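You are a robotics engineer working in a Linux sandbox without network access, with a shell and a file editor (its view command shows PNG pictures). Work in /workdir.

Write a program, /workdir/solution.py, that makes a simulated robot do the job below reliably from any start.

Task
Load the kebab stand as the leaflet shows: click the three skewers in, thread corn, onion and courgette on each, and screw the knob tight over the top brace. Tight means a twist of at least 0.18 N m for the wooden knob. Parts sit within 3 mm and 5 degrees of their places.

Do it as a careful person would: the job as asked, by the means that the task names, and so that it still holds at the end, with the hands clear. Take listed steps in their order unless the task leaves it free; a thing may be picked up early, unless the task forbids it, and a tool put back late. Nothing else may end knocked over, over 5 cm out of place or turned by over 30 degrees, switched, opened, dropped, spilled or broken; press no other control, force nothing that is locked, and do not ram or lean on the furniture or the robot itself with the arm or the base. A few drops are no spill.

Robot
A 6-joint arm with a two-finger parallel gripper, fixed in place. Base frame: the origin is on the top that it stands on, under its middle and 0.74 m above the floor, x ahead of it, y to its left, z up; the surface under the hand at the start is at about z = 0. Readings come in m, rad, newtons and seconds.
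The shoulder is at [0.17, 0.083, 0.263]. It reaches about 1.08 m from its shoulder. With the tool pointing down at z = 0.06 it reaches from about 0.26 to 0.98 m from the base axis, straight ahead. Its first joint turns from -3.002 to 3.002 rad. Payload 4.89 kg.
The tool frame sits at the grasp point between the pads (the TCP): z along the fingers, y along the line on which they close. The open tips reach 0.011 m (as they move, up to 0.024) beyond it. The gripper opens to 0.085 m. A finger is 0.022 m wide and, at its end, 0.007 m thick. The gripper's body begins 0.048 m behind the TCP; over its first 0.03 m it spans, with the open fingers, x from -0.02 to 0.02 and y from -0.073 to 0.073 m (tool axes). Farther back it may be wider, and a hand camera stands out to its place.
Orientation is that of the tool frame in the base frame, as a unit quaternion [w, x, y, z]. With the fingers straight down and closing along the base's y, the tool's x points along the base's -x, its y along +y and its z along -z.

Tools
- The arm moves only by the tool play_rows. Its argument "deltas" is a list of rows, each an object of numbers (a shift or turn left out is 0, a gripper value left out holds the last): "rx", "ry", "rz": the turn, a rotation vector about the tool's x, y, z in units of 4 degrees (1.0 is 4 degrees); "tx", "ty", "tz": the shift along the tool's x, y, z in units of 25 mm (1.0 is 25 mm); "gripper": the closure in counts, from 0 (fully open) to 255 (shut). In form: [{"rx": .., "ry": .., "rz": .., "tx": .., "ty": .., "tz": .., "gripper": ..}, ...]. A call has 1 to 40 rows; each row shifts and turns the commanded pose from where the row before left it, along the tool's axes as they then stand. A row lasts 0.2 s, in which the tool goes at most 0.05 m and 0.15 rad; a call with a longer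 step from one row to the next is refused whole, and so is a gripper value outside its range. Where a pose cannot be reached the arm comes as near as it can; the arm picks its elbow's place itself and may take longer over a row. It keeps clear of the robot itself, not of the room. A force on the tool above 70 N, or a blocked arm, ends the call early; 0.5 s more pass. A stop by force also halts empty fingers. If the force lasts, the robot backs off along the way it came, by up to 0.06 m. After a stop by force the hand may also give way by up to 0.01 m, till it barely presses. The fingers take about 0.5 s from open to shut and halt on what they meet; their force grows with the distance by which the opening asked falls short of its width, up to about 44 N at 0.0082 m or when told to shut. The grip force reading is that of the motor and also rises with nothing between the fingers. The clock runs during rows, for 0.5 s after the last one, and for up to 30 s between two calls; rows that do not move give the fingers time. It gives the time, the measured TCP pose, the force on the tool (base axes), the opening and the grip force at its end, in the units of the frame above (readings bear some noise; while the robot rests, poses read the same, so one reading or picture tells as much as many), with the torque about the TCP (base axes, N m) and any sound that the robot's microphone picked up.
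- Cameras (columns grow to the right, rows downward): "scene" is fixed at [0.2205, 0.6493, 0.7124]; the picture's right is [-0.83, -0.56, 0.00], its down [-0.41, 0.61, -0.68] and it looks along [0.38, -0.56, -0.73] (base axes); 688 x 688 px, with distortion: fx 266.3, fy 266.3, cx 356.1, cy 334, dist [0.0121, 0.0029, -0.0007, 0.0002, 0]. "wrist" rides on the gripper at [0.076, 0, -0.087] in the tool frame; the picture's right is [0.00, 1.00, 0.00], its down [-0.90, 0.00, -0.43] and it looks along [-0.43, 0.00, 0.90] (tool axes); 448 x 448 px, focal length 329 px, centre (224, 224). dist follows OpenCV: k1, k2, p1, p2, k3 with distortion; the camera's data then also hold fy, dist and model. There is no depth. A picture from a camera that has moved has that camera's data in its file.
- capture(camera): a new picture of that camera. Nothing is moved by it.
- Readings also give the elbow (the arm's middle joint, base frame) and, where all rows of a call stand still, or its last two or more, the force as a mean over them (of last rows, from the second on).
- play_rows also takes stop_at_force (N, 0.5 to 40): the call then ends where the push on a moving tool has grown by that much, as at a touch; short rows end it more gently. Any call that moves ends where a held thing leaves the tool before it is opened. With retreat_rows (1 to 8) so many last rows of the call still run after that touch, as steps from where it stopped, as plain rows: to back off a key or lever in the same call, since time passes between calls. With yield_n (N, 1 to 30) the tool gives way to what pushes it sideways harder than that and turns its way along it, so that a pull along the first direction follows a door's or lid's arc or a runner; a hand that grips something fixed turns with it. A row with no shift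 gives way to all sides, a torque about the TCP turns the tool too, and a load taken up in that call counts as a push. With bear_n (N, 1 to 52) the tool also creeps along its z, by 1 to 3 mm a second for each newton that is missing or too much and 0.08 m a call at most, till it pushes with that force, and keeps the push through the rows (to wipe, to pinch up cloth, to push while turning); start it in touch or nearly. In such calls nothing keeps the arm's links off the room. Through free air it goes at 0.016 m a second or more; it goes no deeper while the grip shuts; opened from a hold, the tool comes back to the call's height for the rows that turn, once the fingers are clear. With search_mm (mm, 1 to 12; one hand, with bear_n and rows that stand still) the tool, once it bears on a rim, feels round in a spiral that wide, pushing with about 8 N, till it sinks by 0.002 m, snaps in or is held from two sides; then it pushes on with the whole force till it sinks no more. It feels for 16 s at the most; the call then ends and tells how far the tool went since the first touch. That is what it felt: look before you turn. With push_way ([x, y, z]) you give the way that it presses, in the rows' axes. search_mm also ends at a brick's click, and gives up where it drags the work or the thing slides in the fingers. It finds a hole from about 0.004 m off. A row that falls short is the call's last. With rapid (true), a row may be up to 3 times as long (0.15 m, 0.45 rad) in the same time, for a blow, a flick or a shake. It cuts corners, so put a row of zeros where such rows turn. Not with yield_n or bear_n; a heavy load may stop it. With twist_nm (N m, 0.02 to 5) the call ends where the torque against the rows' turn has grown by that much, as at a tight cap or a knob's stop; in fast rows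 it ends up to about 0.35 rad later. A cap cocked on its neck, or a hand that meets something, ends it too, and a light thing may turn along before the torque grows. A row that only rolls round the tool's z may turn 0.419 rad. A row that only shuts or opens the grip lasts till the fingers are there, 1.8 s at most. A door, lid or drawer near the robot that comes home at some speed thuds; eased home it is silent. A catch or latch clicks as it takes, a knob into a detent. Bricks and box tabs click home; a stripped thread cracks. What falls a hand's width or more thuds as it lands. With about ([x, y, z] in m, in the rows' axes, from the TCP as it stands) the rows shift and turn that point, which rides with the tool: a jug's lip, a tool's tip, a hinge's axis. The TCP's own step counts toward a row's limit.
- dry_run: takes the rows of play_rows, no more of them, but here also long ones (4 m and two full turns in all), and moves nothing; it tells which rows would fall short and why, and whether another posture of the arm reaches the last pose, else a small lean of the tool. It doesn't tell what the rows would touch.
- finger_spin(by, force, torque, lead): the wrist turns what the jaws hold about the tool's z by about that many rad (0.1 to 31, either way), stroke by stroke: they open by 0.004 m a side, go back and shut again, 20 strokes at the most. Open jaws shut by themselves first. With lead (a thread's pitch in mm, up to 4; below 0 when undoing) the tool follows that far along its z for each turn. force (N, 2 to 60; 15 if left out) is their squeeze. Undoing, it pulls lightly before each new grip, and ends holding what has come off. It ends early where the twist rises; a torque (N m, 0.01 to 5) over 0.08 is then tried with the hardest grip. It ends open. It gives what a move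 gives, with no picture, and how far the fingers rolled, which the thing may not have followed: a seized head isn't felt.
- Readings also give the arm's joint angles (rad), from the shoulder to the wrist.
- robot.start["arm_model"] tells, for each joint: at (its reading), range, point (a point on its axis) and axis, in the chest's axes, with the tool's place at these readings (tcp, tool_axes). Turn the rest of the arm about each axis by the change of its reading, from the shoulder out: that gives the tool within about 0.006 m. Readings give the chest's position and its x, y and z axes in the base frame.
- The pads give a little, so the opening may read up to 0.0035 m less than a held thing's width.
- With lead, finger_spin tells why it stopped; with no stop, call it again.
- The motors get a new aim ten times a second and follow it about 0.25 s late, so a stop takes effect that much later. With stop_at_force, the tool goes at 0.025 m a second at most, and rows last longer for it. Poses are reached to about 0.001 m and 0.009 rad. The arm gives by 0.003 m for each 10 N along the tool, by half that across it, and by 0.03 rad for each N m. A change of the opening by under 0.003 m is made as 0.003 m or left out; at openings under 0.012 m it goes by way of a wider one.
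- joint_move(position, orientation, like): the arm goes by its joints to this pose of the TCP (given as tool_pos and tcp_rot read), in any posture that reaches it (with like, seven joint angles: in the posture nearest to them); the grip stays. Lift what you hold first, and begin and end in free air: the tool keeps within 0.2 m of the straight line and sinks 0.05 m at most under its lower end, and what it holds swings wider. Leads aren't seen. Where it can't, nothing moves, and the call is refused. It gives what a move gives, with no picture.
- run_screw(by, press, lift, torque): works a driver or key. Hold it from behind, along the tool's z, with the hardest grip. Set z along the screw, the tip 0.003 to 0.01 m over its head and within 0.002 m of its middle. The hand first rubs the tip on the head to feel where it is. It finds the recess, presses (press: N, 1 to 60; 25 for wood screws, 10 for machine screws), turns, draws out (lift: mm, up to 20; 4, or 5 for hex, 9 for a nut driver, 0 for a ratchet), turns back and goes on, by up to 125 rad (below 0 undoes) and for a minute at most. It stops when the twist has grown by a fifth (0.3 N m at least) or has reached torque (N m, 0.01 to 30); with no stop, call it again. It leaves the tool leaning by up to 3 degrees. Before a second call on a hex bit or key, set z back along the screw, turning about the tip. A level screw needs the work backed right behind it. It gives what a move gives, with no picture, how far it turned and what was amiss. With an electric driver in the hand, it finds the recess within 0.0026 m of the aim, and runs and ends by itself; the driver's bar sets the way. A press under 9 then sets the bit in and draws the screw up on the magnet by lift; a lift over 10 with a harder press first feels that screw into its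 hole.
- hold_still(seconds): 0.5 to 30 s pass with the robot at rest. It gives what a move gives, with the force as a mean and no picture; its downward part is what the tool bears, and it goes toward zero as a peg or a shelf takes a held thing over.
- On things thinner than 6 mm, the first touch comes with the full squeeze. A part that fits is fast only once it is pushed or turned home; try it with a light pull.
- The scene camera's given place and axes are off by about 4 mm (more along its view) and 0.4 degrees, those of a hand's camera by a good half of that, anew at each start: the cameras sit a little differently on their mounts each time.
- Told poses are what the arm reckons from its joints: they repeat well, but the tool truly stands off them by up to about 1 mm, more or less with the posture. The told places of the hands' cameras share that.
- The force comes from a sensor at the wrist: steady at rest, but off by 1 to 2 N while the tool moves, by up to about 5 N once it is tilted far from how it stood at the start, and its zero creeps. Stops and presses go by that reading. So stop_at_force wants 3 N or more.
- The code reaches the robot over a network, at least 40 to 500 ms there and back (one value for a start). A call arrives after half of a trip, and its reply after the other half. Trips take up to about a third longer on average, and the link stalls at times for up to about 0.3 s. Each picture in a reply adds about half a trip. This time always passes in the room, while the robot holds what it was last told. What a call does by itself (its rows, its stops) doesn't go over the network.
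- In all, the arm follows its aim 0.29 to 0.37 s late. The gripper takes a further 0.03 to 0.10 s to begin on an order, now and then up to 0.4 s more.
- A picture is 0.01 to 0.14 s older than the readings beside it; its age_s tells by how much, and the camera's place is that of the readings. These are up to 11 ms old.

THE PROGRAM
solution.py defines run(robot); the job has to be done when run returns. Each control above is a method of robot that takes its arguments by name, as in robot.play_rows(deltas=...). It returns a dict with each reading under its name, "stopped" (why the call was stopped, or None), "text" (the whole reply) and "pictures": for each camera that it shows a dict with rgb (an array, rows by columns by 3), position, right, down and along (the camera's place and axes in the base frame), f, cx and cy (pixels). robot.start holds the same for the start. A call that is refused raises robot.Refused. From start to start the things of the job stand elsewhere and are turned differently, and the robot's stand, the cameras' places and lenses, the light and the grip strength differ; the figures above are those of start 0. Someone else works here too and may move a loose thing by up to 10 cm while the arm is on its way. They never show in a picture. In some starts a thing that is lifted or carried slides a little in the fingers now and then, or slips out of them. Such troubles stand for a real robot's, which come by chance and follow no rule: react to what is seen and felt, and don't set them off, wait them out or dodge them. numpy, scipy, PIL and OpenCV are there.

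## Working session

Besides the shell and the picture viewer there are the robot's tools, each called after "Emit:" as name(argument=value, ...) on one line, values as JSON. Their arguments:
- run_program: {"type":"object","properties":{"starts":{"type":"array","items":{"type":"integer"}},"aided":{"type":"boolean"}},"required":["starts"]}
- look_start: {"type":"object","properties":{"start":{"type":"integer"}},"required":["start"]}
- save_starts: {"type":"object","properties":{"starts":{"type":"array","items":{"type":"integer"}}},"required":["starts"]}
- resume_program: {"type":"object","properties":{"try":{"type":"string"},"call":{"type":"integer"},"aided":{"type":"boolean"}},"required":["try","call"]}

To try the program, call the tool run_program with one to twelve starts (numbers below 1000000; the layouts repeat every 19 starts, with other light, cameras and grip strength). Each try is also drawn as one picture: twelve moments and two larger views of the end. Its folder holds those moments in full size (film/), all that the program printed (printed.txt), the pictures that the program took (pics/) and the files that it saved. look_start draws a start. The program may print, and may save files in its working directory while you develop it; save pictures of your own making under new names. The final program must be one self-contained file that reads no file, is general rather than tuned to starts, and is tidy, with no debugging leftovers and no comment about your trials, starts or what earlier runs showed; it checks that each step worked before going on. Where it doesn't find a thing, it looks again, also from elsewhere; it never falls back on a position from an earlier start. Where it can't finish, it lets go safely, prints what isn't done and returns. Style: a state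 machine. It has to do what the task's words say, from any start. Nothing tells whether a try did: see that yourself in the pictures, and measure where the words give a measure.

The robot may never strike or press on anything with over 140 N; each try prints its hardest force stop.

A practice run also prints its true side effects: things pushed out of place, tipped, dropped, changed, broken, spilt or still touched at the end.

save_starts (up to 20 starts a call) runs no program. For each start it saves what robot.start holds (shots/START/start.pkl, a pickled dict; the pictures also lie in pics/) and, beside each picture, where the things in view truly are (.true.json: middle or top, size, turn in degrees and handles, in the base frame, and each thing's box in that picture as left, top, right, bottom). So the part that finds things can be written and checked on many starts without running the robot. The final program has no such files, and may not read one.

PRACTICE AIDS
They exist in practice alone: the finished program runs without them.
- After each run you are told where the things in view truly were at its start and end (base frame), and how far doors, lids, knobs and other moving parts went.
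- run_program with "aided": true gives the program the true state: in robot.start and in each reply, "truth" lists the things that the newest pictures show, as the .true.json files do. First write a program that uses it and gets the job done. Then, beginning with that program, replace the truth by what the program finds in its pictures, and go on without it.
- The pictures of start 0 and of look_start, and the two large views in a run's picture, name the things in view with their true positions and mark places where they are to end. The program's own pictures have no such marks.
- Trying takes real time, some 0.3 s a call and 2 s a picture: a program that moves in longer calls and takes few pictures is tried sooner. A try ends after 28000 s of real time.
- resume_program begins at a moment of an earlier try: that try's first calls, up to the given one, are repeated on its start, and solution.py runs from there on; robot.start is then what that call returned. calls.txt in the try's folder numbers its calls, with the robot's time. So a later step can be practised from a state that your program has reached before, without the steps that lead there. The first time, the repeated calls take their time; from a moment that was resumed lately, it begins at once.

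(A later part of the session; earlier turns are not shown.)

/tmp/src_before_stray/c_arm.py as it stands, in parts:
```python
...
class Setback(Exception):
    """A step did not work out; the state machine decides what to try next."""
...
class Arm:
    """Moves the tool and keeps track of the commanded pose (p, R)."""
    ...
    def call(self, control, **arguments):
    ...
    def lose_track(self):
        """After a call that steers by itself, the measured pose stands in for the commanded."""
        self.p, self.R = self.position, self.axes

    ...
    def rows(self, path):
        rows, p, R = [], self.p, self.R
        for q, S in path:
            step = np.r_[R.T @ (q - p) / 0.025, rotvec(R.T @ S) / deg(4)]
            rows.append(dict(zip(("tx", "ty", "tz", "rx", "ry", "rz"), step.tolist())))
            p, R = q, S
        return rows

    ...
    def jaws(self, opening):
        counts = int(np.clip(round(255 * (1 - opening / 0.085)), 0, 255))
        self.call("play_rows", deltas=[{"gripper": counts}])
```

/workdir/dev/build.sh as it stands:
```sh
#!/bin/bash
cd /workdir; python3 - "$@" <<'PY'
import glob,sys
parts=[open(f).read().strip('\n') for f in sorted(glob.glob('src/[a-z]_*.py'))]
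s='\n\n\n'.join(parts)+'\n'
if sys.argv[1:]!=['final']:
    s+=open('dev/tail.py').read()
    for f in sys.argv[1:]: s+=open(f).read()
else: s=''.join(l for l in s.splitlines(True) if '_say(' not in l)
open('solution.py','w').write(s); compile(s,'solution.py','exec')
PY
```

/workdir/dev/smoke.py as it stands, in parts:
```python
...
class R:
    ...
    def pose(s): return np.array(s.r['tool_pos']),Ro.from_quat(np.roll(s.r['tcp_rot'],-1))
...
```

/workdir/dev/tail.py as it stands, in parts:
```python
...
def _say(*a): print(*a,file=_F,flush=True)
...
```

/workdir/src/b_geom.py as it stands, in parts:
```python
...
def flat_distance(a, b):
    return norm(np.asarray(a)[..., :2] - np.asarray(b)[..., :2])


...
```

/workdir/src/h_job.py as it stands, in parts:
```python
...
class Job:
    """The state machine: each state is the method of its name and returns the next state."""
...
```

```bash
cd /workdir && cut -c1-190 runs/029_start31/log.txt | grep -v "err \[" | head -120
```

```text
CHOOSE cpu=1 ('top brace', [0.6997, -0.1, 0.018], np.float64(0.0))
LOCATE cpu=8 ('knob', [0.8641, -0.562, 0.031], np.float64(0.0))
  #505 play_ n=18  t=746 p=[0.8145, -0.4501, 0.19] F=[0.6, 0.9, 0.9] T=[-0.1, 0.1, 0.01] gap=0.0456/0  
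  SETBACK a move did not arrive: it fell short
RECOVER cpu=16 ('knob', [0.8641, -0.562, 0.031], np.float64(0.0))
  #506 play_ n=1  t=747 p=[0.8145, -0.4501, 0.1898] F=[0.3, 0.8, 0.5] T=[-0.1, 0.06, 0.03] gap=0.0616/0  
  #507 play_ n=1  t=748 p=[0.8142, -0.4499, 0.201] F=[0.2, 1.1, 0.2] T=[-0.18, 0.05, 0.01] gap=0.0616/0  
  #508 joint n=0  t=749 p=[0.8142, -0.4499, 0.2011] F=[0.2, 1.0, 0.0] T=[-0.18, 0.05, 0.01] gap=0.0616/0  
CHOOSE cpu=16 ('knob', [0.8641, -0.562, 0.031], np.float64(0.0))
LOCATE cpu=24 ('knob', [0.8641, -0.562, 0.031], np.float64(0.0))
  #510 play_ n=3  t=766 p=[0.8137, -0.4573, 0.1805] F=[0.4, 0.5, 1.1] T=[-0.05, 0.07, 0.04] gap=0.0616/0  
  #511 pic 0 
APPROACH cpu=32 ('knob', [0.8673, -0.559, 0.031], np.float64(0.0))
  #512 play_ n=1  t=768 p=[0.8138, -0.4572, 0.1805] F=[0.4, 0.6, 1.0] T=[-0.06, 0.06, 0.04] gap=0.0495/0  
  SETBACK the place is out of reach
RECOVER cpu=52 ('knob', [0.8673, -0.559, 0.031], np.float64(0.0))
  #513 play_ n=1  t=789 p=[0.8138, -0.4572, 0.1805] F=[0.3, 0.2, 1.1] T=[-0.01, 0.06, 0.05] gap=0.0655/0  
  #514 play_ n=2  t=790 p=[0.8139, -0.4571, 0.2009] F=[0.3, 0.5, 0.1] T=[-0.08, 0.06, 0.01] gap=0.0655/0  
  #515 joint n=0  t=792 p=[0.8139, -0.4571, 0.2009] F=[0.2, 0.3, 0.1] T=[-0.05, 0.05, 0.02] gap=0.0655/0  
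LOOK_ROUND cpu=52 ('knob', [0.8673, -0.559, 0.031], np.float64(0.0))
  #517 play_ n=26  t=798 p=[0.7883, -0.3562, 0.368] F=[0.1, 0.1, 0.5] T=[-0.03, 0.02, 0.03] gap=0.0655/0  
  #518 pic 1 
  #520 play_ n=4  t=800 p=[0.7939, -0.412, 0.3595] F=[0.1, 0.8, 1.1] T=[-0.14, 0.02, 0.04] gap=0.0655/0  
  #521 pic 2 
  #523 play_ n=11  t=803 p=[0.651, -0.5829, 0.368] F=[0.5, 0.3, 1.0] T=[-0.05, 0.1, 0.0] gap=0.0655/0  
  #524 pic 3 
  #526 play_ n=26  t=810 p=[0.8451, -0.5596, 0.3333] F=[0.9, 0.1, 0.8] T=[-0.05, 0.2, -0.02] gap=0.0655/0  
  #527 pic 4 
CHOOSE cpu=53 ('knob', [0.8673, -0.559, 0.031], np.float64(0.0))
LOCATE cpu=59 ('knob', [0.8673, -0.559, 0.031], np.float64(0.0))
  #529 play_ n=38  t=832 p=[0.8149, -0.4696, 0.2225] F=[0.5, 0.4, 0.8] T=[-0.06, 0.08, 0.02] gap=0.0655/0  
  #530 play_ n=2  t=833 p=[0.8169, -0.4707, 0.1856] F=[0.1, 0.2, 0.7] T=[-0.01, 0.04, 0.04] gap=0.0655/0  
  #531 pic 5 
APPROACH cpu=66 ('knob', [0.8676, -0.5592, 0.031], np.float64(0.0))
  #532 play_ n=1  t=834 p=[0.8169, -0.4707, 0.1856] F=[0.2, 0.5, 0.8] T=[-0.05, 0.05, 0.04] gap=0.0495/0  
  #534 play_ n=38  t=851 p=[0.8535, -0.5448, 0.2395] F=[0.7, 1.0, 0.2] T=[-0.13, 0.12, -0.03] gap=0.0495/0  
  #535 play_ n=4  t=852 p=[0.8663, -0.5535, 0.0996] F=[0.6, 0.8, 0.3] T=[-0.13, 0.13, 0.0] gap=0.0495/0  
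  #536 joint n=0  t=853 p=[0.8664, -0.5543, 0.0991] F=[0.7, 0.8, 0.4] T=[-0.1, 0.13, 0.0] gap=0.0495/0  
  #537 pic 6 
GRASP cpu=74 ('knob', [0.8679, -0.5582, 0.031], np.float64(0.0))
  #539 play_ n=1  t=855 p=[0.8669, -0.5531, 0.0798] F=[0.9, 0.5, 0.7] T=[-0.03, 0.15, -0.02] gap=0.0495/0  
  #540 play_ n=9 {'stop_at_force': 7} t=858 p=[0.8666, -0.5528, 0.0344] F=[0.5, 0.7, 0.5] T=[-0.09, 0.12, 0.01] gap=0.0495/0  
  #541 play_ n=1  t=859 p=[0.8666, -0.5528, 0.0346] F=[0.8, 0.7, 1.4] T=[-0.13, 0.15, -0.01] gap=0.0339/38  
  #542 play_ n=4  t=860 p=[0.8668, -0.553, 0.0743] F=[0.6, 0.8, 0.0] T=[-0.13, 0.11, 0.0] gap=0.0339/38  
SET_DOWN cpu=74 ('knob', [0.8679, -0.5582, 0.031], np.float64(0.0))
  #544 play_ n=13  t=864 p=[0.8698, -0.1198, 0.0622] F=[0.5, 0.3, 0.2] T=[-0.04, 0.08, 0.0] gap=0.0339/37  
  #545 joint n=0  t=865 p=[0.8699, -0.12, 0.0622] F=[0.5, 0.5, 0.4] T=[-0.06, 0.09, 0.0] gap=0.0339/37  
  #546 play_ n=11 {'stop_at_force': 4} t=868 p=[0.87, -0.1204, 0.0369] F=[0.7, 0.5, 1.2] T=[-0.06, 0.11, 0.0] gap=0.0339/37  stopped in row 11: FORCE
  #547 play_ n=1  t=869 p=[0.87, -0.1204, 0.0368] F=[0.6, 0.5, 0.5] T=[-0.07, 0.11, -0.01] gap=0.0464/0  
  #548 play_ n=4  t=871 p=[0.8699, -0.1201, 0.1163] F=[1.1, 0.5, -0.3] T=[-0.1, 0.15, -0.03] gap=0.0464/0  
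LOCATE cpu=74 ('knob', [0.8726, -0.1213, 0.031], np.float64(0.0))
  #550 play_ n=26  t=877 p=[0.9346, -0.0815, 0.1999] F=[0.1, 0.4, 0.7] T=[-0.08, 0.02, 0.03] gap=0.0464/0  
  #551 pic 7 
APPROACH cpu=74 ('knob', [0.8722, -0.1184, 0.031], np.float64(0.0))
  #552 play_ n=1  t=879 p=[0.9346, -0.0815, 0.2] F=[0.1, 0.5, 0.6] T=[-0.09, 0.01, 0.03] gap=0.0503/0  
  #554 play_ n=5  t=881 p=[0.8725, -0.1189, 0.0982] F=[0.4, 0.5, 0.9] T=[-0.08, 0.06, 0.01] gap=0.0503/0  
  #555 joint n=0  t=882 p=[0.8727, -0.1189, 0.098] F=[0.5, 0.4, 1.0] T=[-0.06, 0.08, 0.02] gap=0.0503/0  
  #556 pic 8 
GRASP cpu=75 ('knob', [0.8722, -0.1185, 0.031], np.float64(0.0))
  #558 play_ n=1  t=884 p=[0.8719, -0.1188, 0.0782] F=[0.4, 0.6, 0.9] T=[-0.1, 0.08, 0.03] gap=0.0503/0  
  #559 play_ n=9 {'stop_at_force': 7} t=886 p=[0.8723, -0.1188, 0.0333] F=[0.5, 0.8, 1.1] T=[-0.11, 0.08, 0.05] gap=0.0503/0  
  #560 play_ n=1  t=888 p=[0.8723, -0.1189, 0.0333] F=[0.4, 0.6, 1.2] T=[-0.12, 0.06, 0.04] gap=0.0320/37  
  #561 play_ n=4  t=890 p=[0.8721, -0.1186, 0.0725] F=[0.5, 0.8, 0.2] T=[-0.13, 0.07, 0.0] gap=0.0320/37  
CARRY cpu=75 ('knob', [0.8722, -0.1185, 0.031], np.float64(0.0))
  #563 play_ n=13  t=893 p=[0.6583, -0.3018, 0.219] F=[1.0, 0.8, 0.4] T=[-0.12, 0.15, 0.01] gap=0.0320/37  
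  #564 pic 9 HELD wooden knob d=[0.8, -0.3, -0.2] dtilt=-0
  #566 play_ n=9  t=897 p=[0.6518, -0.2781, 0.319] F=[0.2, 0.4, 0.4] T=[-0.07, 0.03, 0.03] gap=0.0320/37  
  #567 pic 10 HELD wooden knob d=[0.3, -0.9, -0.2] dtilt=-0
  #569 play_ n=12  t=901 p=[0.6321, -0.296, 0.369] F=[0.8, 1.0, 0.7] T=[-0.14, 0.12, 0.02] gap=0.0320/37  
  #570 pic 11 HELD wooden knob d=[-0.1, -0.1, -0.2] dtilt=-0
  #572 play_ n=10  t=904 p=[0.6587, -0.3016, 0.219] F=[0.4, 0.7, 1.0] T=[-0.1, 0.05, 0.04] gap=0.0320/37  
  #573 pic 12 HELD wooden knob d=[0.4, -0.5, -0.2] dtilt=-0
  SETBACK the stand is not to be seen
RECOVER cpu=77 ('knob', [0.8722, -0.1185, 0.031], np.float64(0.0))
  #574 joint n=0  t=906 p=[0.6587, -0.3017, 0.2191] F=[0.3, 0.7, 0.9] T=[-0.09, 0.05, 0.04] gap=0.0320/37  
CARRY cpu=77 ('knob', [0.8722, -0.1185, 0.031], np.float64(0.0))
  #576 play_ n=3  t=908 p=[0.6587, -0.3016, 0.2192] F=[0.5, 0.9, 0.9] T=[-0.14, 0.07, 0.04] gap=0.0320/37  
  #577 pic 13 HELD wooden knob d=[0.4, -0.5, -0.4] dtilt=-0
  #579 play_ n=9  t=911 p=[0.6516, -0.2789, 0.319] F=[0.6, 0.0, 0.5] T=[0.0, 0.09, 0.01] gap=0.0320/37  
  #580 pic 14 HELD wooden knob d=[0.5, -0.1, -0.2] dtilt=-0
  #582 play_ n=12  t=915 p=[0.6322, -0.2961, 0.3693] F=[0.5, 1.0, 0.5] T=[-0.15, 0.09, 0.02] gap=0.0320/37  
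  #583 pic 15 HELD wooden knob d=[-0.1, -0.0, -0.5] dtilt=-0
  #585 play_ n=10  t=919 p=[0.6588, -0.3014, 0.2191] F=[0.3, 0.7, 0.7] T=[-0.11, 0.06, 0.04] gap=0.0320/37  
  #586 pic 16 HELD wooden knob d=[0.3, -0.6, -0.3] dtilt=-0
  SETBACK the stand is not to be seen
RECOVER cpu=79 ('knob', [0.8722, -0.1185, 0.031], np.float64(0.0))
  #587 joint n=0  t=920 p=[0.6588, -0.3014, 0.2192] F=[0.2, 0.8, 0.8] T=[-0.12, 0.05, 0.04] gap=0.0320/37  
CARRY cpu=79 ('knob', [0.8722, -0.1185, 0.031], np.float64(0.0))
  #589 play_ n=3  t=922 p=[0.6588, -0.3014, 0.2192] F=[0.3, 0.8, 0.5] T=[-0.12, 0.06, 0.03] gap=0.0320/37  
  #590 pic 17 HELD wooden knob d=[0.3, -0.6, 0.6] dtilt=-0
  #592 play_ n=9  t=926 p=[0.6517, -0.2789, 0.3189] F=[0.6, 0.2, 0.7] T=[-0.03, 0.09, 0.03] gap=0.0320/37  
  #593 pic 18 HELD wooden knob d=[0.4, -0.2, -0.1] dtilt=-0
  #595 play_ n=12  t=929 p=[0.632, -0.2965, 0.3696] F=[1.0, 0.9, 0.6] T=[-0.13, 0.16, 0.01] gap=0.0320/37  
  #596 pic 19 HELD wooden knob d=[0.0, -0.6, 0.2] dtilt=-0
  #598 play_ n=10  t=933 p=[0.6588, -0.3018, 0.2188] F=[0.5, 0.6, 0.9] T=[-0.09, 0.08, 0.03] gap=0.0320/37  
  #599 pic 20 HELD wooden knob d=[0.3, -0.3, -0.0] dtilt=-0
  SETBACK the stand is not to be seen
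RECOVER cpu=81 ('knob', [0.8722, -0.1185, 0.031], np.float64(0.0))
  #600 joint n=0  t=935 p=[0.6587, -0.3018, 0.219] F=[0.5, 0.5, 0.9] T=[-0.07, 0.08, 0.02] gap=0.0320/37  
CARRY cpu=81 ('knob', [0.8722, -0.1185, 0.031], np.float64(0.0))
  #602 play_ n=3  t=936 p=[0.6587, -0.3018, 0.219] F=[0.6, 0.5, 0.8] T=[-0.07, 0.09, 0.02] gap=0.0320/37  
  #603 pic 21 HELD wooden knob d=[0.4, -0.3, -0.2] dtilt=-0
  #605 play_ n=9  t=940 p=[0.6516, -0.2787, 0.3195] F=[0.5, 0.3, 0.4] T=[-0.04, 0.07, 0.02] gap=0.0320/37  
  #606 pic 22 HELD wooden knob d=[0.6, -0.2, 0.3] dtilt=-0
  #608 play_ n=12  t=944 p=[0.6321, -0.2958, 0.3697] F=[0.7, 1.1, 0.4] T=[-0.15, 0.1, 0.03] gap=0.0320/37  
  #609 pic 23 HELD wooden knob d=[-0.1, -0.4, 0.1] dtilt=-0
  #611 play_ n=10  t=947 p=[0.6586, -0.3019, 0.2192] F=[0.1, 0.8, 1.0] T=[-0.13, 0.02, 0.04] gap=0.0320/37  
  #612 pic 24 HELD wooden knob d=[0.5, -0.2, 0.6] dtilt=-0
  SETBACK the stand is not to be seen
RECOVER cpu=83 ('knob', [0.8722, -0.1185, 0.031], np.float64(0.0))
  #613 joint n=0  t=949 p=[0.6585, -0.3019, 0.2193] F=[0.1, 0.9, 1.1] T=[-0.14, 0.02, 0.04] gap=0.0320/36  
CARRY cpu=83 ('knob', [0.8722, -0.1185, 0.031], np.float64(0.0))
  #615 play_ n=3  t=950 p=[0.6585, -0.3019, 0.2193] F=[0.1, 0.9, 1.2] T=[-0.14, 0.03, 0.04] gap=0.0320/37  
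  #616 pic 25 HELD wooden knob d=[0.7, -0.2, 0.5] dtilt=-0
  #618 play_ n=9  t=954 p=[0.6517, -0.2793, 0.3188] F=[0.5, 0.6, 0.6] T=[-0.09, 0.06, 0.02] gap=0.0316/37  
  #619 pic 26 HELD wooden knob d=[0.4, 0.3, 0.0] dtilt=-0
  #621 play_ n=12  t=958 p=[0.6322, -0.2964, 0.3691] F=[0.5, 1.3, 0.3] T=[-0.18, 0.08, 0.02] gap=0.0316/36  
  #622 pic 27 HELD wooden knob d=[-0.2, -0.8, 0.7] dtilt=-0
  #624 play_ n=10  t=962 p=[0.6586, -0.3011, 0.2189] F=[0.3, 0.8, 0.3] T=[-0.12, 0.06, 0.04] gap=0.0316/36  
  #625 pic 28 HELD wooden knob d=[0.5, -1.0, -0.1] dtilt=-0
```

View /workdir/runs/029_start31/film.png

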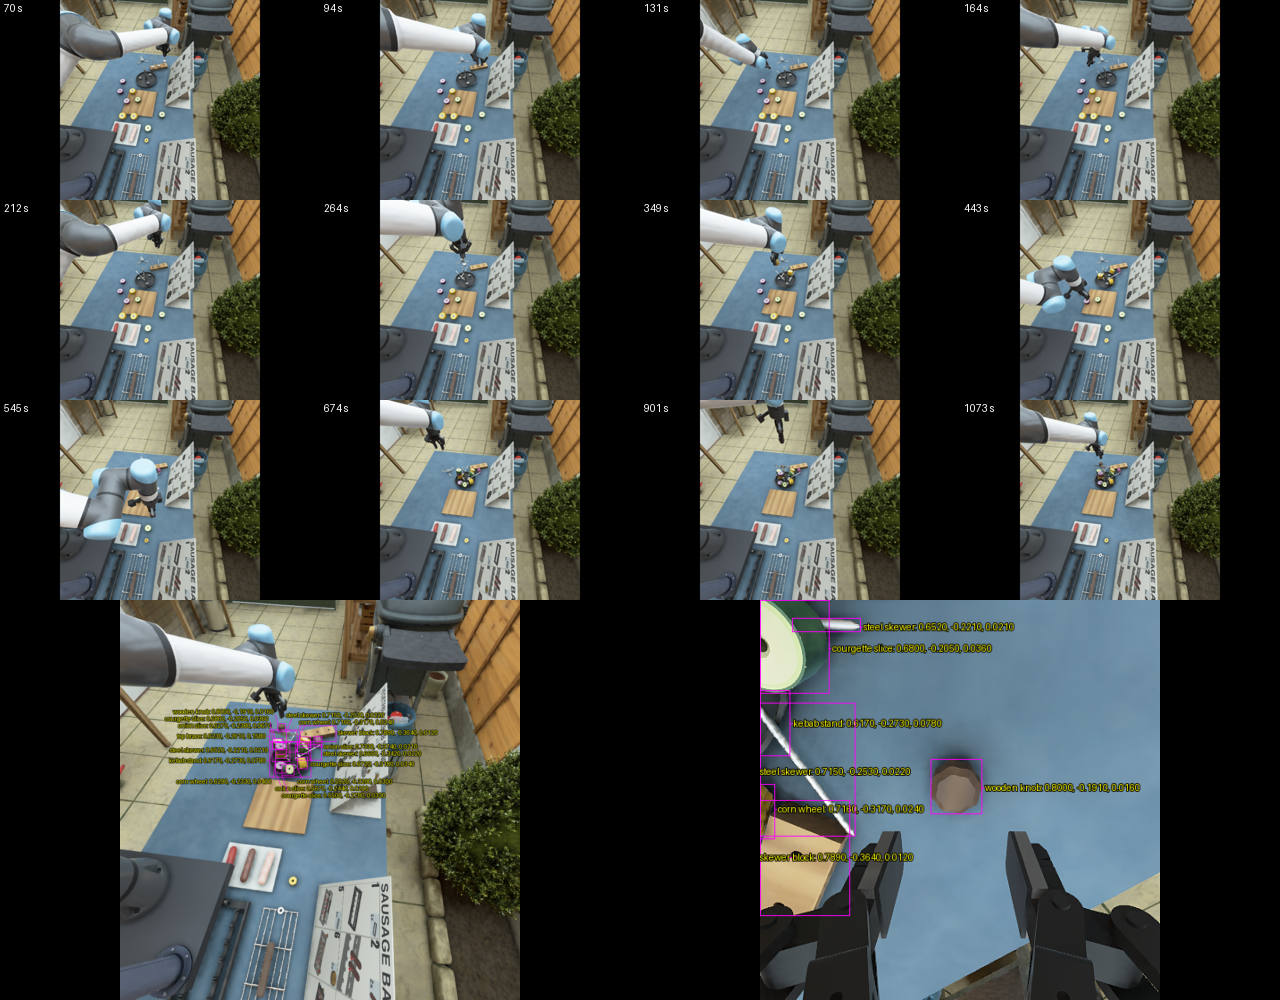

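```bash
cd /workdir && sed -n '50,58p;112,120p;500,506p' runs/029_start31/calls.txt | cut -c1-150; sed -n '112,120p' runs/028_start31/calls.txt; ls runs/029_start31/pics | head -5
```

```text
50 68.3 s play_rows
51 69.9 s play_rows
52 70.1 s dry_run
53 76.4 s play_rows
54 77.7 s play_rows
55 79.7 s joint_move
56 81.1 s play_rows
57 82.1 s joint_move
58 82.3 s dry_run
112 190.0 s dry_run
113 193.4 s play_rows
114 194.5 s joint_move
115 198.3 s play_rows
116 199.5 s play_rows
117 202.0 s play_rows
118 203.0 s play_rows
119 204.2 s play_rows
120 205.9 s play_rows
500 723.9 s play_rows
501 724.1 s dry_run
502 725.7 s play_rows
503 725.8 s capture
504 741.2 s dry_run
505 745.7 s play_rows
506 746.9 s play_rows
112 188.7 s dry_run
113 192.1 s play_rows
114 193.1 s joint_move
115 197.3 s play_rows
116 198.5 s play_rows
117 200.6 s play_rows
118 201.6 s play_rows
119 203.3 s play_rows
120 204.9 s play_rows
556_wrist.json
556_wrist.png
565_wrist.json
565_wrist.png
572_wrist.json
```

```bash
cd /workdir && cat > dev/x3.py <<'E'

# practice harness: let go of parts on the way, to exercise the recovery
_DROP={'skewer':0.6,'corn wheel':0.5,'onion slice':0.5,'courgette slice':0.5,'top brace':1,'knob':1}
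_print=print
def print(*a):
    _say('PRINT',*a)
    if not re.match('[a-z_]+: ',str(a[0])): _print(*a)
def _prepare(j):
    arm=j.arm; rng=np.random.default_rng(int(_tm.time()*1000)%2**32); done=set(); armed=[None]
    move,carry=Arm.move,Job.carry
    def carry2(self):
        n=len(self.world.stand.loads); k=self.world.held.kind
        if n not in done and rng.random()<_DROP[k.name]: armed[0]=rng.uniform(0.1,0.95)
        done.add(n); return carry(self)
    def move2(self,path,rest=0):
        if armed[0] is None: return move(self,path,rest)
        n=min(int(armed[0]*len(path)),36); armed[0]=None; k=j.world.held.kind; rows=self.rows(path[:n+3])
        rows[n]['gripper']=int(255*(1-(k.width+0.008)/0.085))
        self.call('play_rows',deltas=rows); self.lose_track()
        _say('DROP',k.name,len(j.world.stand.loads),path[n][0].round(3),'to stand %.2f'%flat_distance(path[n][0],j.world.stand.pose.origin))
        self.call('hold_still',seconds=1); self.jaws(0)
        raise Setback('dropped')
    Arm.move,Job.carry=move2,carry2
    j.run()
E
cat > dev/ev3.py <<'E'
import sys,glob,re
AB=dict(SURVEY='Sv',CALIBRATE='Cal',CHOOSE='',LOCATE='L',APPROACH='A',EXAMINE='Ex',LOOK_ROUND='LR',GRASP='G',SET_DOWN='SD',CARRY='C',PLUG_IN='P',REGRIP='Rg',CLICK_IN='K',THREAD_ON='T',SEAT_BRACE='B',SCREW_ON='Sc',UNSCREW='Un',TIGHTEN='Ti',VERIFY='V',RECOVER='',GIVE_UP='GIVEUP',FINISH='FIN')
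for run in [r for a in sys.argv[1:] for r in sorted(glob.glob('/workdir/runs/'+a))]:
    print('==',run.split('/')[-1]); cur=[]; odd=False; call=0; pic=0; n=0
    for ln in open(run+'/log.txt').read().splitlines():
        m=re.match(r'  #(\d+) (pic (\d+))?',ln)
        if m: call=int(m[1]); pic=int(m[3] or pic)
        if 'pop' in ln or 'crack' in ln or 'limit at 70' in ln: cur.append('{%s#%d}'%('pop' if 'pop' in ln else 'crack' if 'crack' in ln else '70N',call)); odd=True
        m=re.match('([A-Z_]+) cpu',ln)
        if m:
            s=AB[m[1]]
            if s: cur.append(s)
            if s in('Ex','SD','LR'): odd=True
        elif ln.startswith('DROP'): cur.append('DROP(%s %s #%d p%d)'%(ln.split()[1],ln.split()[-1],call,pic)); odd=True
        elif 'SETBACK' in ln and 'dropped' not in ln: cur.append('!(%s #%d p%d)'%(re.sub('the |slice |wheel ','',ln.split('SETBACK ')[1])[:48],call,pic)); odd=True
        elif ln.startswith('stray'): cur.append('<%s>'%re.sub('.* at ','',ln).replace(', ',','))
        elif ln.startswith('twists'): cur.append(ln); odd=True
        elif ln.startswith('rise') and 'None' not in ln:
            if odd: print(' %d:'%n,' '.join(cur)[:1100])
            cur=[]; odd=False; n+=1
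    if odd or cur!=['FIN']: print(' %d: UNFINISHED'%n,' '.join(cur)[:1300])
E
dev/build.sh dev/x3.py && python3 dev/smoke.py
```

```text
Traceback (most recent call last):
  File "/workdir/solution.py", line 1900, in run
    if '_prepare' in globals(): _prepare(j)
                                ~~~~~~~~^^^
  File "/workdir/solution.py", line 1929, in _prepare
    j.run()
    ~~~~~^^
  File "/workdir/solution.py", line 1344, in run
    state = getattr(self, state.name.lower())()
  File "/workdir/solution.py", line 1883, in g
    _S[0]=name; _say(name.upper(),'cpu=%.0f'%_tm.process_time(),self.part and (self.part.kind.name,self.part.pose.origin.round(4).tolist(),round(np.degrees(self.part.pose.tilt),1)))
                ~~~~^^^^^^^^^^^^^^^^^^^^^^^^^^^^^^^^^^^^^^^^^^^^^^^^^^^^^^^^^^^^^^^^^^^^^^^^^^^^^^^^^^^^^^^^^^^^^^^^^^^^^^^^^^^^^^^^^^^^^^^^^^^^^^^^^^^^^^^^^^^^^^^^^^^^^^^^^^^^^^^^^
  File "/workdir/solution.py", line 1832, in _say
    def _say(*a): print(*a,file=_F,flush=True)
                  ~~~~~^^^^^^^^^^^^^^^^^^^^^^^
TypeError: print() got an unexpected keyword argument 'file'

During handling of the above exception, another exception occurred:

Traceback (most recent call last):
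  File "/workdir/dev/smoke.py", line 31, in <module>
    try: G['run'](R())
         ~~~~~~~~^^^^^
  File "/workdir/solution.py", line 1902, in run
    except Exception: print(_tb.format_exc()[-1500:])
                      ~~~~~^^^^^^^^^^^^^^^^^^^^^^^^^^
  File "/workdir/solution.py", line 1911, in print
    _say('PRINT',*a)
    ~~~~^^^^^^^^^^^^
  File "/workdir/solution.py", line 1832, in _say
    def _say(*a): print(*a,file=_F,flush=True)
                  ~~~~~^^^^^^^^^^^^^^^^^^^^^^^
TypeError: print() got an unexpected keyword argument 'file'
```

Emit:
run_program(starts=[12,14,17,2], aided=true)

```text
start 12: the program crashed; ended at 0 s after 0 calls; force stops 0; side effects: none; picture: runs/030_start12/film.png
truly, at the start (base frame, m): kebab stand middle [0.625, -0.28, 0.078], turned -180.0 degrees; corn wheel middle [0.478, -0.204, 0.023], turned 180.0 degrees; corn wheel middle [0.281, -0.269, 0.02], turned -147.0 degrees; corn wheel middle [0.274, -0.191, 0.019], turned -128.0 degrees; onion slice middle [0.388, -0.185, 0.02], turned -90.0 degrees; onion slice middle [0.573, -0.09, 0.012], turned 91.0 degrees; onion slice middle [0.471, -0.103, 0.012], turned -134.0 degrees; courgette slice middle [0.409, -0.264, 0.022], turned -26.0 degrees; courgette slice middle [0.317, -0.458, 0.014], turned 57.0 degrees; courgette slice middle [0.213, -0.381, 0.014], turned -168.0 degrees; top brace middle [0.852, -0.18, 0.009], turned -125.0 degrees; steel skewer middle [0.766, -0.314, 0.078], turned -157.0 degrees; steel skewer middle [0.787, -0.365, 0.078], turned -157.0 degrees; steel skewer middle [0.809, -0.415, 0.078], turned -157.0 degrees; wooden knob middle [0.867, -0.559, 0.016], turned 154.0 degrees; pork sausage middle [0.168, -0.295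, 0.02], turned -95.0 degrees
truly, at the end (base frame, m): kebab stand middle [0.625, -0.28, 0.078], turned -180.0 degrees; corn wheel middle [0.478, -0.204, 0.023], turned 180.0 degrees; corn wheel middle [0.281, -0.269, 0.02], turned -147.0 degrees; corn wheel middle [0.274, -0.191, 0.019], turned -128.0 degrees; onion slice middle [0.388, -0.185, 0.02], turned -90.0 degrees; onion slice middle [0.573, -0.09, 0.012], turned 91.0 degrees; onion slice middle [0.471, -0.103, 0.012], turned -134.0 degrees; courgette slice middle [0.409, -0.264, 0.022], turned -26.0 degrees; courgette slice middle [0.317, -0.458, 0.014], turned 57.0 degrees; courgette slice middle [0.213, -0.381, 0.014], turned -168.0 degrees; top brace middle [0.852, -0.18, 0.009], turned -125.0 degrees; steel skewer middle [0.766, -0.314, 0.078], turned -157.0 degrees; steel skewer middle [0.787, -0.365, 0.078], turned -157.0 degrees; steel skewer middle [0.809, -0.415, 0.078], turned -157.0 degrees; wooden knob middle [0.867, -0.559, 0.016], turned 154.0 degrees; pork sausage middle [0.168, -0.295, 0.02], turned -95.0 degrees
Traceback (most recent call last):
  File "solution.py", line 1900, in run
    if '_prepare' in globals(): _prepare(j)
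                                ~~~~~~~~^^^
  File "solution.py", line 1929, in _prepare
    j.run()
    ~~~~~^^
  File "solution.py", line 1344, in run
    state = getattr(self, state.name.lower())()
  File "solution.py", line 1883, in g
    _S[0]=name; _say(name.upper(),'cpu=%.0f'%_tm.process_time(),self.part and (self.part.kind.name,self.part.pose.origin.round(4).tolist(),round(np.degrees(self.part.pose.tilt),1)))
                ~~~~^^^^^^^^^^^^^^^^^^^^^^^^^^^^^^^^^^^^^^^^^^^^^^^^^^^^^^^^^^^^^^^^^^^^^^^^^^^^^^^^^^^^^^^^^^^^^^^^^^^^^^^^^^^^^^^^^^^^^^^^^^^^^^^^^^^^^^^^^^^^^^^^^^^^^^^^^^^^^^^^^
  File "solution.py", line 1832, in _say
    def _say(*a): print(*a,file=_F,flush=True)
                  ~~~~~^^^^^^^^^^^^^^^^^^^^^^^
TypeError: print() got an unexpected keyword argument 'file'

During handling of the above exception, another exception occurred:

Traceback (most recent call last):
  File "solution.py", line 1902, in run
    except Exception: print(_tb.format_exc()[-1500:])
                      ~~~~~^^^^^^^^^^^^^^^^^^^^^^^^^^
  File "solution.py", line 1911, in print
    _say('PRINT',*a)
    ~~~~^^^^^^^^^^^^
  File "solution.py", line 1832, in _say
    def _say(*a): print(*a,file=_F,flush=True)
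                  ~~~~~^^^^^^^^^^^^^^^^^^^^^^^
TypeError: print() got an unexpected keyword argument 'file'

start 14: the program crashed; ended at 0 s after 0 calls; force stops 0; side effects: none; picture: runs/030_start14/film.png
truly, at the start (base frame, m): kebab stand middle [0.214, 0.589, 0.078], turned 89.0 degrees; corn wheel middle [0.424, 0.293, 0.015], turned -57.0 degrees; corn wheel middle [0.382, 0.648, 0.015], turned -106.0 degrees; corn wheel middle [0.412, 0.565, 0.015], turned 133.0 degrees; onion slice middle [0.273, 0.456, 0.02], turned -26.0 degrees; onion slice middle [0.226, 0.209, 0.012], turned 88.0 degrees; onion slice middle [0.369, 0.16, 0.012], turned 79.0 degrees; courgette slice middle [0.144, 0.362, 0.022], turned 120.0 degrees; courgette slice middle [0.284, 0.371, 0.022], turned 73.0 degrees; courgette slice middle [0.347, 0.453, 0.022], turned 114.0 degrees; top brace middle [0.109, 0.807, 0.009], turned -158.0 degrees; steel skewer middle [0.306, 0.762, 0.078], turned -106.0 degrees; steel skewer middle [0.358, 0.747, 0.078], turned -106.0 degrees; steel skewer middle [0.411, 0.732, 0.078], turned -106.0 degrees; wooden knob middle [0.299, 0.832, 0.016], turned 135.0 degrees; vegetable board middle [0.25, 0.361, 0.004], turned -93.0 degrees
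truly, at the end (base frame, m): kebab stand middle [0.214, 0.589, 0.078], turned 89.0 degrees; corn wheel middle [0.424, 0.293, 0.015], turned -57.0 degrees; corn wheel middle [0.382, 0.648, 0.015], turned -106.0 degrees; corn wheel middle [0.412, 0.565, 0.015], turned 133.0 degrees; onion slice middle [0.273, 0.456, 0.02], turned -26.0 degrees; onion slice middle [0.226, 0.209, 0.012], turned 88.0 degrees; onion slice middle [0.369, 0.16, 0.012], turned 79.0 degrees; courgette slice middle [0.144, 0.362, 0.022], turned 120.0 degrees; courgette slice middle [0.284, 0.371, 0.022], turned 73.0 degrees; courgette slice middle [0.347, 0.453, 0.022], turned 114.0 degrees; top brace middle [0.109, 0.807, 0.009], turned -158.0 degrees; steel skewer middle [0.306, 0.762, 0.078], turned -106.0 degrees; steel skewer middle [0.358, 0.747, 0.078], turned -106.0 degrees; steel skewer middle [0.411, 0.732, 0.078], turned -106.0 degrees; wooden knob middle [0.299, 0.832, 0.016], turned 135.0 degrees; vegetable board middle [0.25, 0.361, 0.004], turned -93.0 degrees
Traceback (most recent call last):
  File "solution.py", line 1900, in run
    if '_prepare' in globals(): _prepare(j)
                                ~~~~~~~~^^^
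  File "solution.py", line 1929, in _prepare
    j.run()
    ~~~~~^^
  File "solution.py", line 1344, in run
    state = getattr(self, state.name.lower())()
  File "solution.py", line 1883, in g
    _S[0]=name; _say(name.upper(),'cpu=%.0f'%_tm.process_time(),self.part and (self.part.kind.name,self.part.pose.origin.round(4).tolist(),round(np.degrees(self.part.pose.tilt),1)))
                ~~~~^^^^^^^^^^^^^^^^^^^^^^^^^^^^^^^^^^^^^^^^^^^^^^^^^^^^^^^^^^^^^^^^^^^^^^^^^^^^^^^^^^^^^^^^^^^^^^^^^^^^^^^^^^^^^^^^^^^^^^^^^^^^^^^^^^^^^^^^^^^^^^^^^^^^^^^^^^^^^^^^^
  File "solution.py", line 1832, in _say
    def _say(*a): print(*a,file=_F,flush=True)
                  ~~~~~^^^^^^^^^^^^^^^^^^^^^^^
TypeError: print() got an unexpected keyword argument 'file'

During handling of the above exception, another exception occurred:

Traceback (most recent call last):
  File "solution.py", line 1902, in run
    except Exception: print(_tb.format_exc()[-1500:])
                      ~~~~~^^^^^^^^^^^^^^^^^^^^^^^^^^
  File "solution.py", line 1911, in print
    _say('PRINT',*a)
    ~~~~^^^^^^^^^^^^
  File "solution.py", line 1832, in _say
    def _say(*a): print(*a,file=_F,flush=True)
                  ~~~~~^^^^^^^^^^^^^^^^^^^^^^^
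TypeError: print() got an unexpected keyword argument 'file'

start 17: the program crashed; ended at 0 s after 0 calls; force stops 0; side effects: none; picture: runs/030_start17/film.png
truly, at the start (base frame, m): kebab stand middle [0.724, -0.267, 0.078], turned -178.0 degrees; corn wheel middle [0.578, -0.204, 0.023], turned 180.0 degrees; corn wheel middle [0.376, -0.283, 0.019], turned -93.0 degrees; corn wheel middle [0.543, -0.051, 0.015], turned 92.0 degrees; onion slice middle [0.664, -0.079, 0.012], turned -24.0 degrees; onion slice middle [0.448, -0.244, 0.02], turned 173.0 degrees; onion slice middle [0.371, -0.453, 0.012], turned 49.0 degrees; courgette slice middle [0.559, -0.122, 0.014], turned 134.0 degrees; courgette slice middle [0.72, -0.413, 0.014], turned 101.0 degrees; courgette slice middle [0.393, -0.162, 0.019], turned -24.0 degrees; top brace middle [0.917, -0.147, 0.009], turned 6.0 degrees; steel skewer middle [0.873, -0.3, 0.078], turned -174.0 degrees; steel skewer middle [0.88, -0.355, 0.078], turned -174.0 degrees; steel skewer middle [0.886, -0.409, 0.078], turned -174.0 degrees; wooden knob middle [1.026, -0.25, 0.016], turned -3.0 degrees; vegetable board middle [0.503, -0.28, 0.004], turned 180.0 degrees
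truly, at the end (base frame, m): kebab stand middle [0.724, -0.267, 0.078], turned -178.0 degrees; corn wheel middle [0.578, -0.204, 0.023], turned 180.0 degrees; corn wheel middle [0.376, -0.283, 0.019], turned -93.0 degrees; corn wheel middle [0.543, -0.051, 0.015], turned 92.0 degrees; onion slice middle [0.664, -0.079, 0.012], turned -24.0 degrees; onion slice middle [0.448, -0.244, 0.02], turned 173.0 degrees; onion slice middle [0.371, -0.453, 0.012], turned 49.0 degrees; courgette slice middle [0.559, -0.122, 0.014], turned 134.0 degrees; courgette slice middle [0.72, -0.413, 0.014], turned 101.0 degrees; courgette slice middle [0.393, -0.162, 0.019], turned -24.0 degrees; top brace middle [0.917, -0.147, 0.009], turned 6.0 degrees; steel skewer middle [0.873, -0.3, 0.078], turned -174.0 degrees; steel skewer middle [0.88, -0.355, 0.078], turned -174.0 degrees; steel skewer middle [0.886, -0.409, 0.078], turned -174.0 degrees; wooden knob middle [1.026, -0.25, 0.016], turned -3.0 degrees; vegetable board middle [0.503, -0.28, 0.004], turned 180.0 degrees
Traceback (most recent call last):
  File "solution.py", line 1900, in run
    if '_prepare' in globals(): _prepare(j)
                                ~~~~~~~~^^^
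  File "solution.py", line 1929, in _prepare
    j.run()
    ~~~~~^^
  File "solution.py", line 1344, in run
    state = getattr(self, state.name.lower())()
  File "solution.py", line 1883, in g
    _S[0]=name; _say(name.upper(),'cpu=%.0f'%_tm.process_time(),self.part and (self.part.kind.name,self.part.pose.origin.round(4).tolist(),round(np.degrees(self.part.pose.tilt),1)))
                ~~~~^^^^^^^^^^^^^^^^^^^^^^^^^^^^^^^^^^^^^^^^^^^^^^^^^^^^^^^^^^^^^^^^^^^^^^^^^^^^^^^^^^^^^^^^^^^^^^^^^^^^^^^^^^^^^^^^^^^^^^^^^^^^^^^^^^^^^^^^^^^^^^^^^^^^^^^^^^^^^^^^^
  File "solution.py", line 1832, in _say
    def _say(*a): print(*a,file=_F,flush=True)
                  ~~~~~^^^^^^^^^^^^^^^^^^^^^^^
TypeError: print() got an unexpected keyword argument 'file'

During handling of the above exception, another exception occurred:

Traceback (most recent call last):
  File "solution.py", line 1902, in run
    except Exception: print(_tb.format_exc()[-1500:])
                      ~~~~~^^^^^^^^^^^^^^^^^^^^^^^^^^
  File "solution.py", line 1911, in print
    _say('PRINT',*a)
    ~~~~^^^^^^^^^^^^
  File "solution.py", line 1832, in _say
    def _say(*a): print(*a,file=_F,flush=True)
                  ~~~~~^^^^^^^^^^^^^^^^^^^^^^^
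TypeError: print() got an unexpected keyword argument 'file'

start 2: the program crashed; ended at 0 s after 0 calls; force stops 0; side effects: none; picture: runs/030_start2/film.png
truly, at the start (base frame, m): kebab stand middle [0.625, -0.28, 0.078], turned -180.0 degrees; corn wheel middle [0.433, -0.236, 0.023], turned 100.0 degrees; corn wheel middle [0.266, -0.153, 0.015], turned 5.0 degrees; corn wheel middle [0.278, -0.274, 0.02], turned -78.0 degrees; onion slice middle [0.474, -0.406, 0.017], turned 25.0 degrees; onion slice middle [0.563, -0.423, 0.012], turned -31.0 degrees; onion slice middle [0.254, -0.381, 0.012], turned 164.0 degrees; courgette slice middle [0.281, -0.455, 0.014], turned -26.0 degrees; courgette slice middle [0.364, -0.346, 0.022], turned 165.0 degrees; courgette slice middle [0.332, -0.072, 0.014], turned -123.0 degrees; top brace middle [0.89, -0.25, 0.009], turned 141.0 degrees; steel skewer middle [0.765, -0.196, 0.078], turned 178.0 degrees; steel skewer middle [0.763, -0.251, 0.078], turned 178.0 degrees; steel skewer middle [0.761, -0.306, 0.078], turned 178.0 degrees; wooden knob middle [0.691, -0.143, 0.016], turned 153.0 degrees; knurled nut middle [0.14, -0.385, 0.008], turned -180.0 degrees
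truly, at the end (base frame, m): kebab stand middle [0.625, -0.28, 0.078], turned -180.0 degrees; corn wheel middle [0.433, -0.236, 0.023], turned 100.0 degrees; corn wheel middle [0.266, -0.153, 0.015], turned 5.0 degrees; corn wheel middle [0.278, -0.274, 0.02], turned -78.0 degrees; onion slice middle [0.474, -0.406, 0.017], turned 25.0 degrees; onion slice middle [0.563, -0.423, 0.012], turned -31.0 degrees; onion slice middle [0.254, -0.381, 0.012], turned 164.0 degrees; courgette slice middle [0.281, -0.455, 0.014], turned -26.0 degrees; courgette slice middle [0.364, -0.346, 0.022], turned 165.0 degrees; courgette slice middle [0.332, -0.072, 0.014], turned -123.0 degrees; top brace middle [0.89, -0.25, 0.009], turned 141.0 degrees; steel skewer middle [0.765, -0.196, 0.078], turned 178.0 degrees; steel skewer middle [0.763, -0.251, 0.078], turned 178.0 degrees; steel skewer middle [0.761, -0.306, 0.078], turned 178.0 degrees; wooden knob middle [0.691, -0.143, 0.016], turned 153.0 degrees; knurled nut middle [0.14, -0.385, 0.008], turned -180.0 degrees
Traceback (most recent call last):
  File "solution.py", line 1900, in run
    if '_prepare' in globals(): _prepare(j)
                                ~~~~~~~~^^^
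  File "solution.py", line 1929, in _prepare
    j.run()
    ~~~~~^^
  File "solution.py", line 1344, in run
    state = getattr(self, state.name.lower())()
  File "solution.py", line 1883, in g
    _S[0]=name; _say(name.upper(),'cpu=%.0f'%_tm.process_time(),self.part and (self.part.kind.name,self.part.pose.origin.round(4).tolist(),round(np.degrees(self.part.pose.tilt),1)))
                ~~~~^^^^^^^^^^^^^^^^^^^^^^^^^^^^^^^^^^^^^^^^^^^^^^^^^^^^^^^^^^^^^^^^^^^^^^^^^^^^^^^^^^^^^^^^^^^^^^^^^^^^^^^^^^^^^^^^^^^^^^^^^^^^^^^^^^^^^^^^^^^^^^^^^^^^^^^^^^^^^^^^^
  File "solution.py", line 1832, in _say
    def _say(*a): print(*a,file=_F,flush=True)
                  ~~~~~^^^^^^^^^^^^^^^^^^^^^^^
TypeError: print() got an unexpected keyword argument 'file'

During handling of the above exception, another exception occurred:

Traceback (most recent call last):
  File "solution.py", line 1902, in run
    except Exception: print(_tb.format_exc()[-1500:])
                      ~~~~~^^^^^^^^^^^^^^^^^^^^^^^^^^
  File "solution.py", line 1911, in print
    _say('PRINT',*a)
    ~~~~^^^^^^^^^^^^
  File "solution.py", line 1832, in _say
    def _say(*a): print(*a,file=_F,flush=True)
                  ~~~~~^^^^^^^^^^^^^^^^^^^^^^^
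TypeError: print() got an unexpected keyword argument 'file'
```

```bash
cd /workdir; python3 dev/ev3.py '030*'
```

```text
== 030_start12
 0: UNFINISHED 
== 030_start14
 0: UNFINISHED 
== 030_start17
 0: UNFINISHED 
== 030_start2
 0: UNFINISHED 
```

```bash
cd /workdir && sed -i 's/^def _say(\*a): print(\*a,file=_F,flush=True)/def _say(*a): _F.write(" ".join(map(str,a))+"\\n"); _F.flush()/' dev/tail.py && dev/build.sh dev/x3.py && python3 dev/smoke.py
```

```text
smoke ok
```

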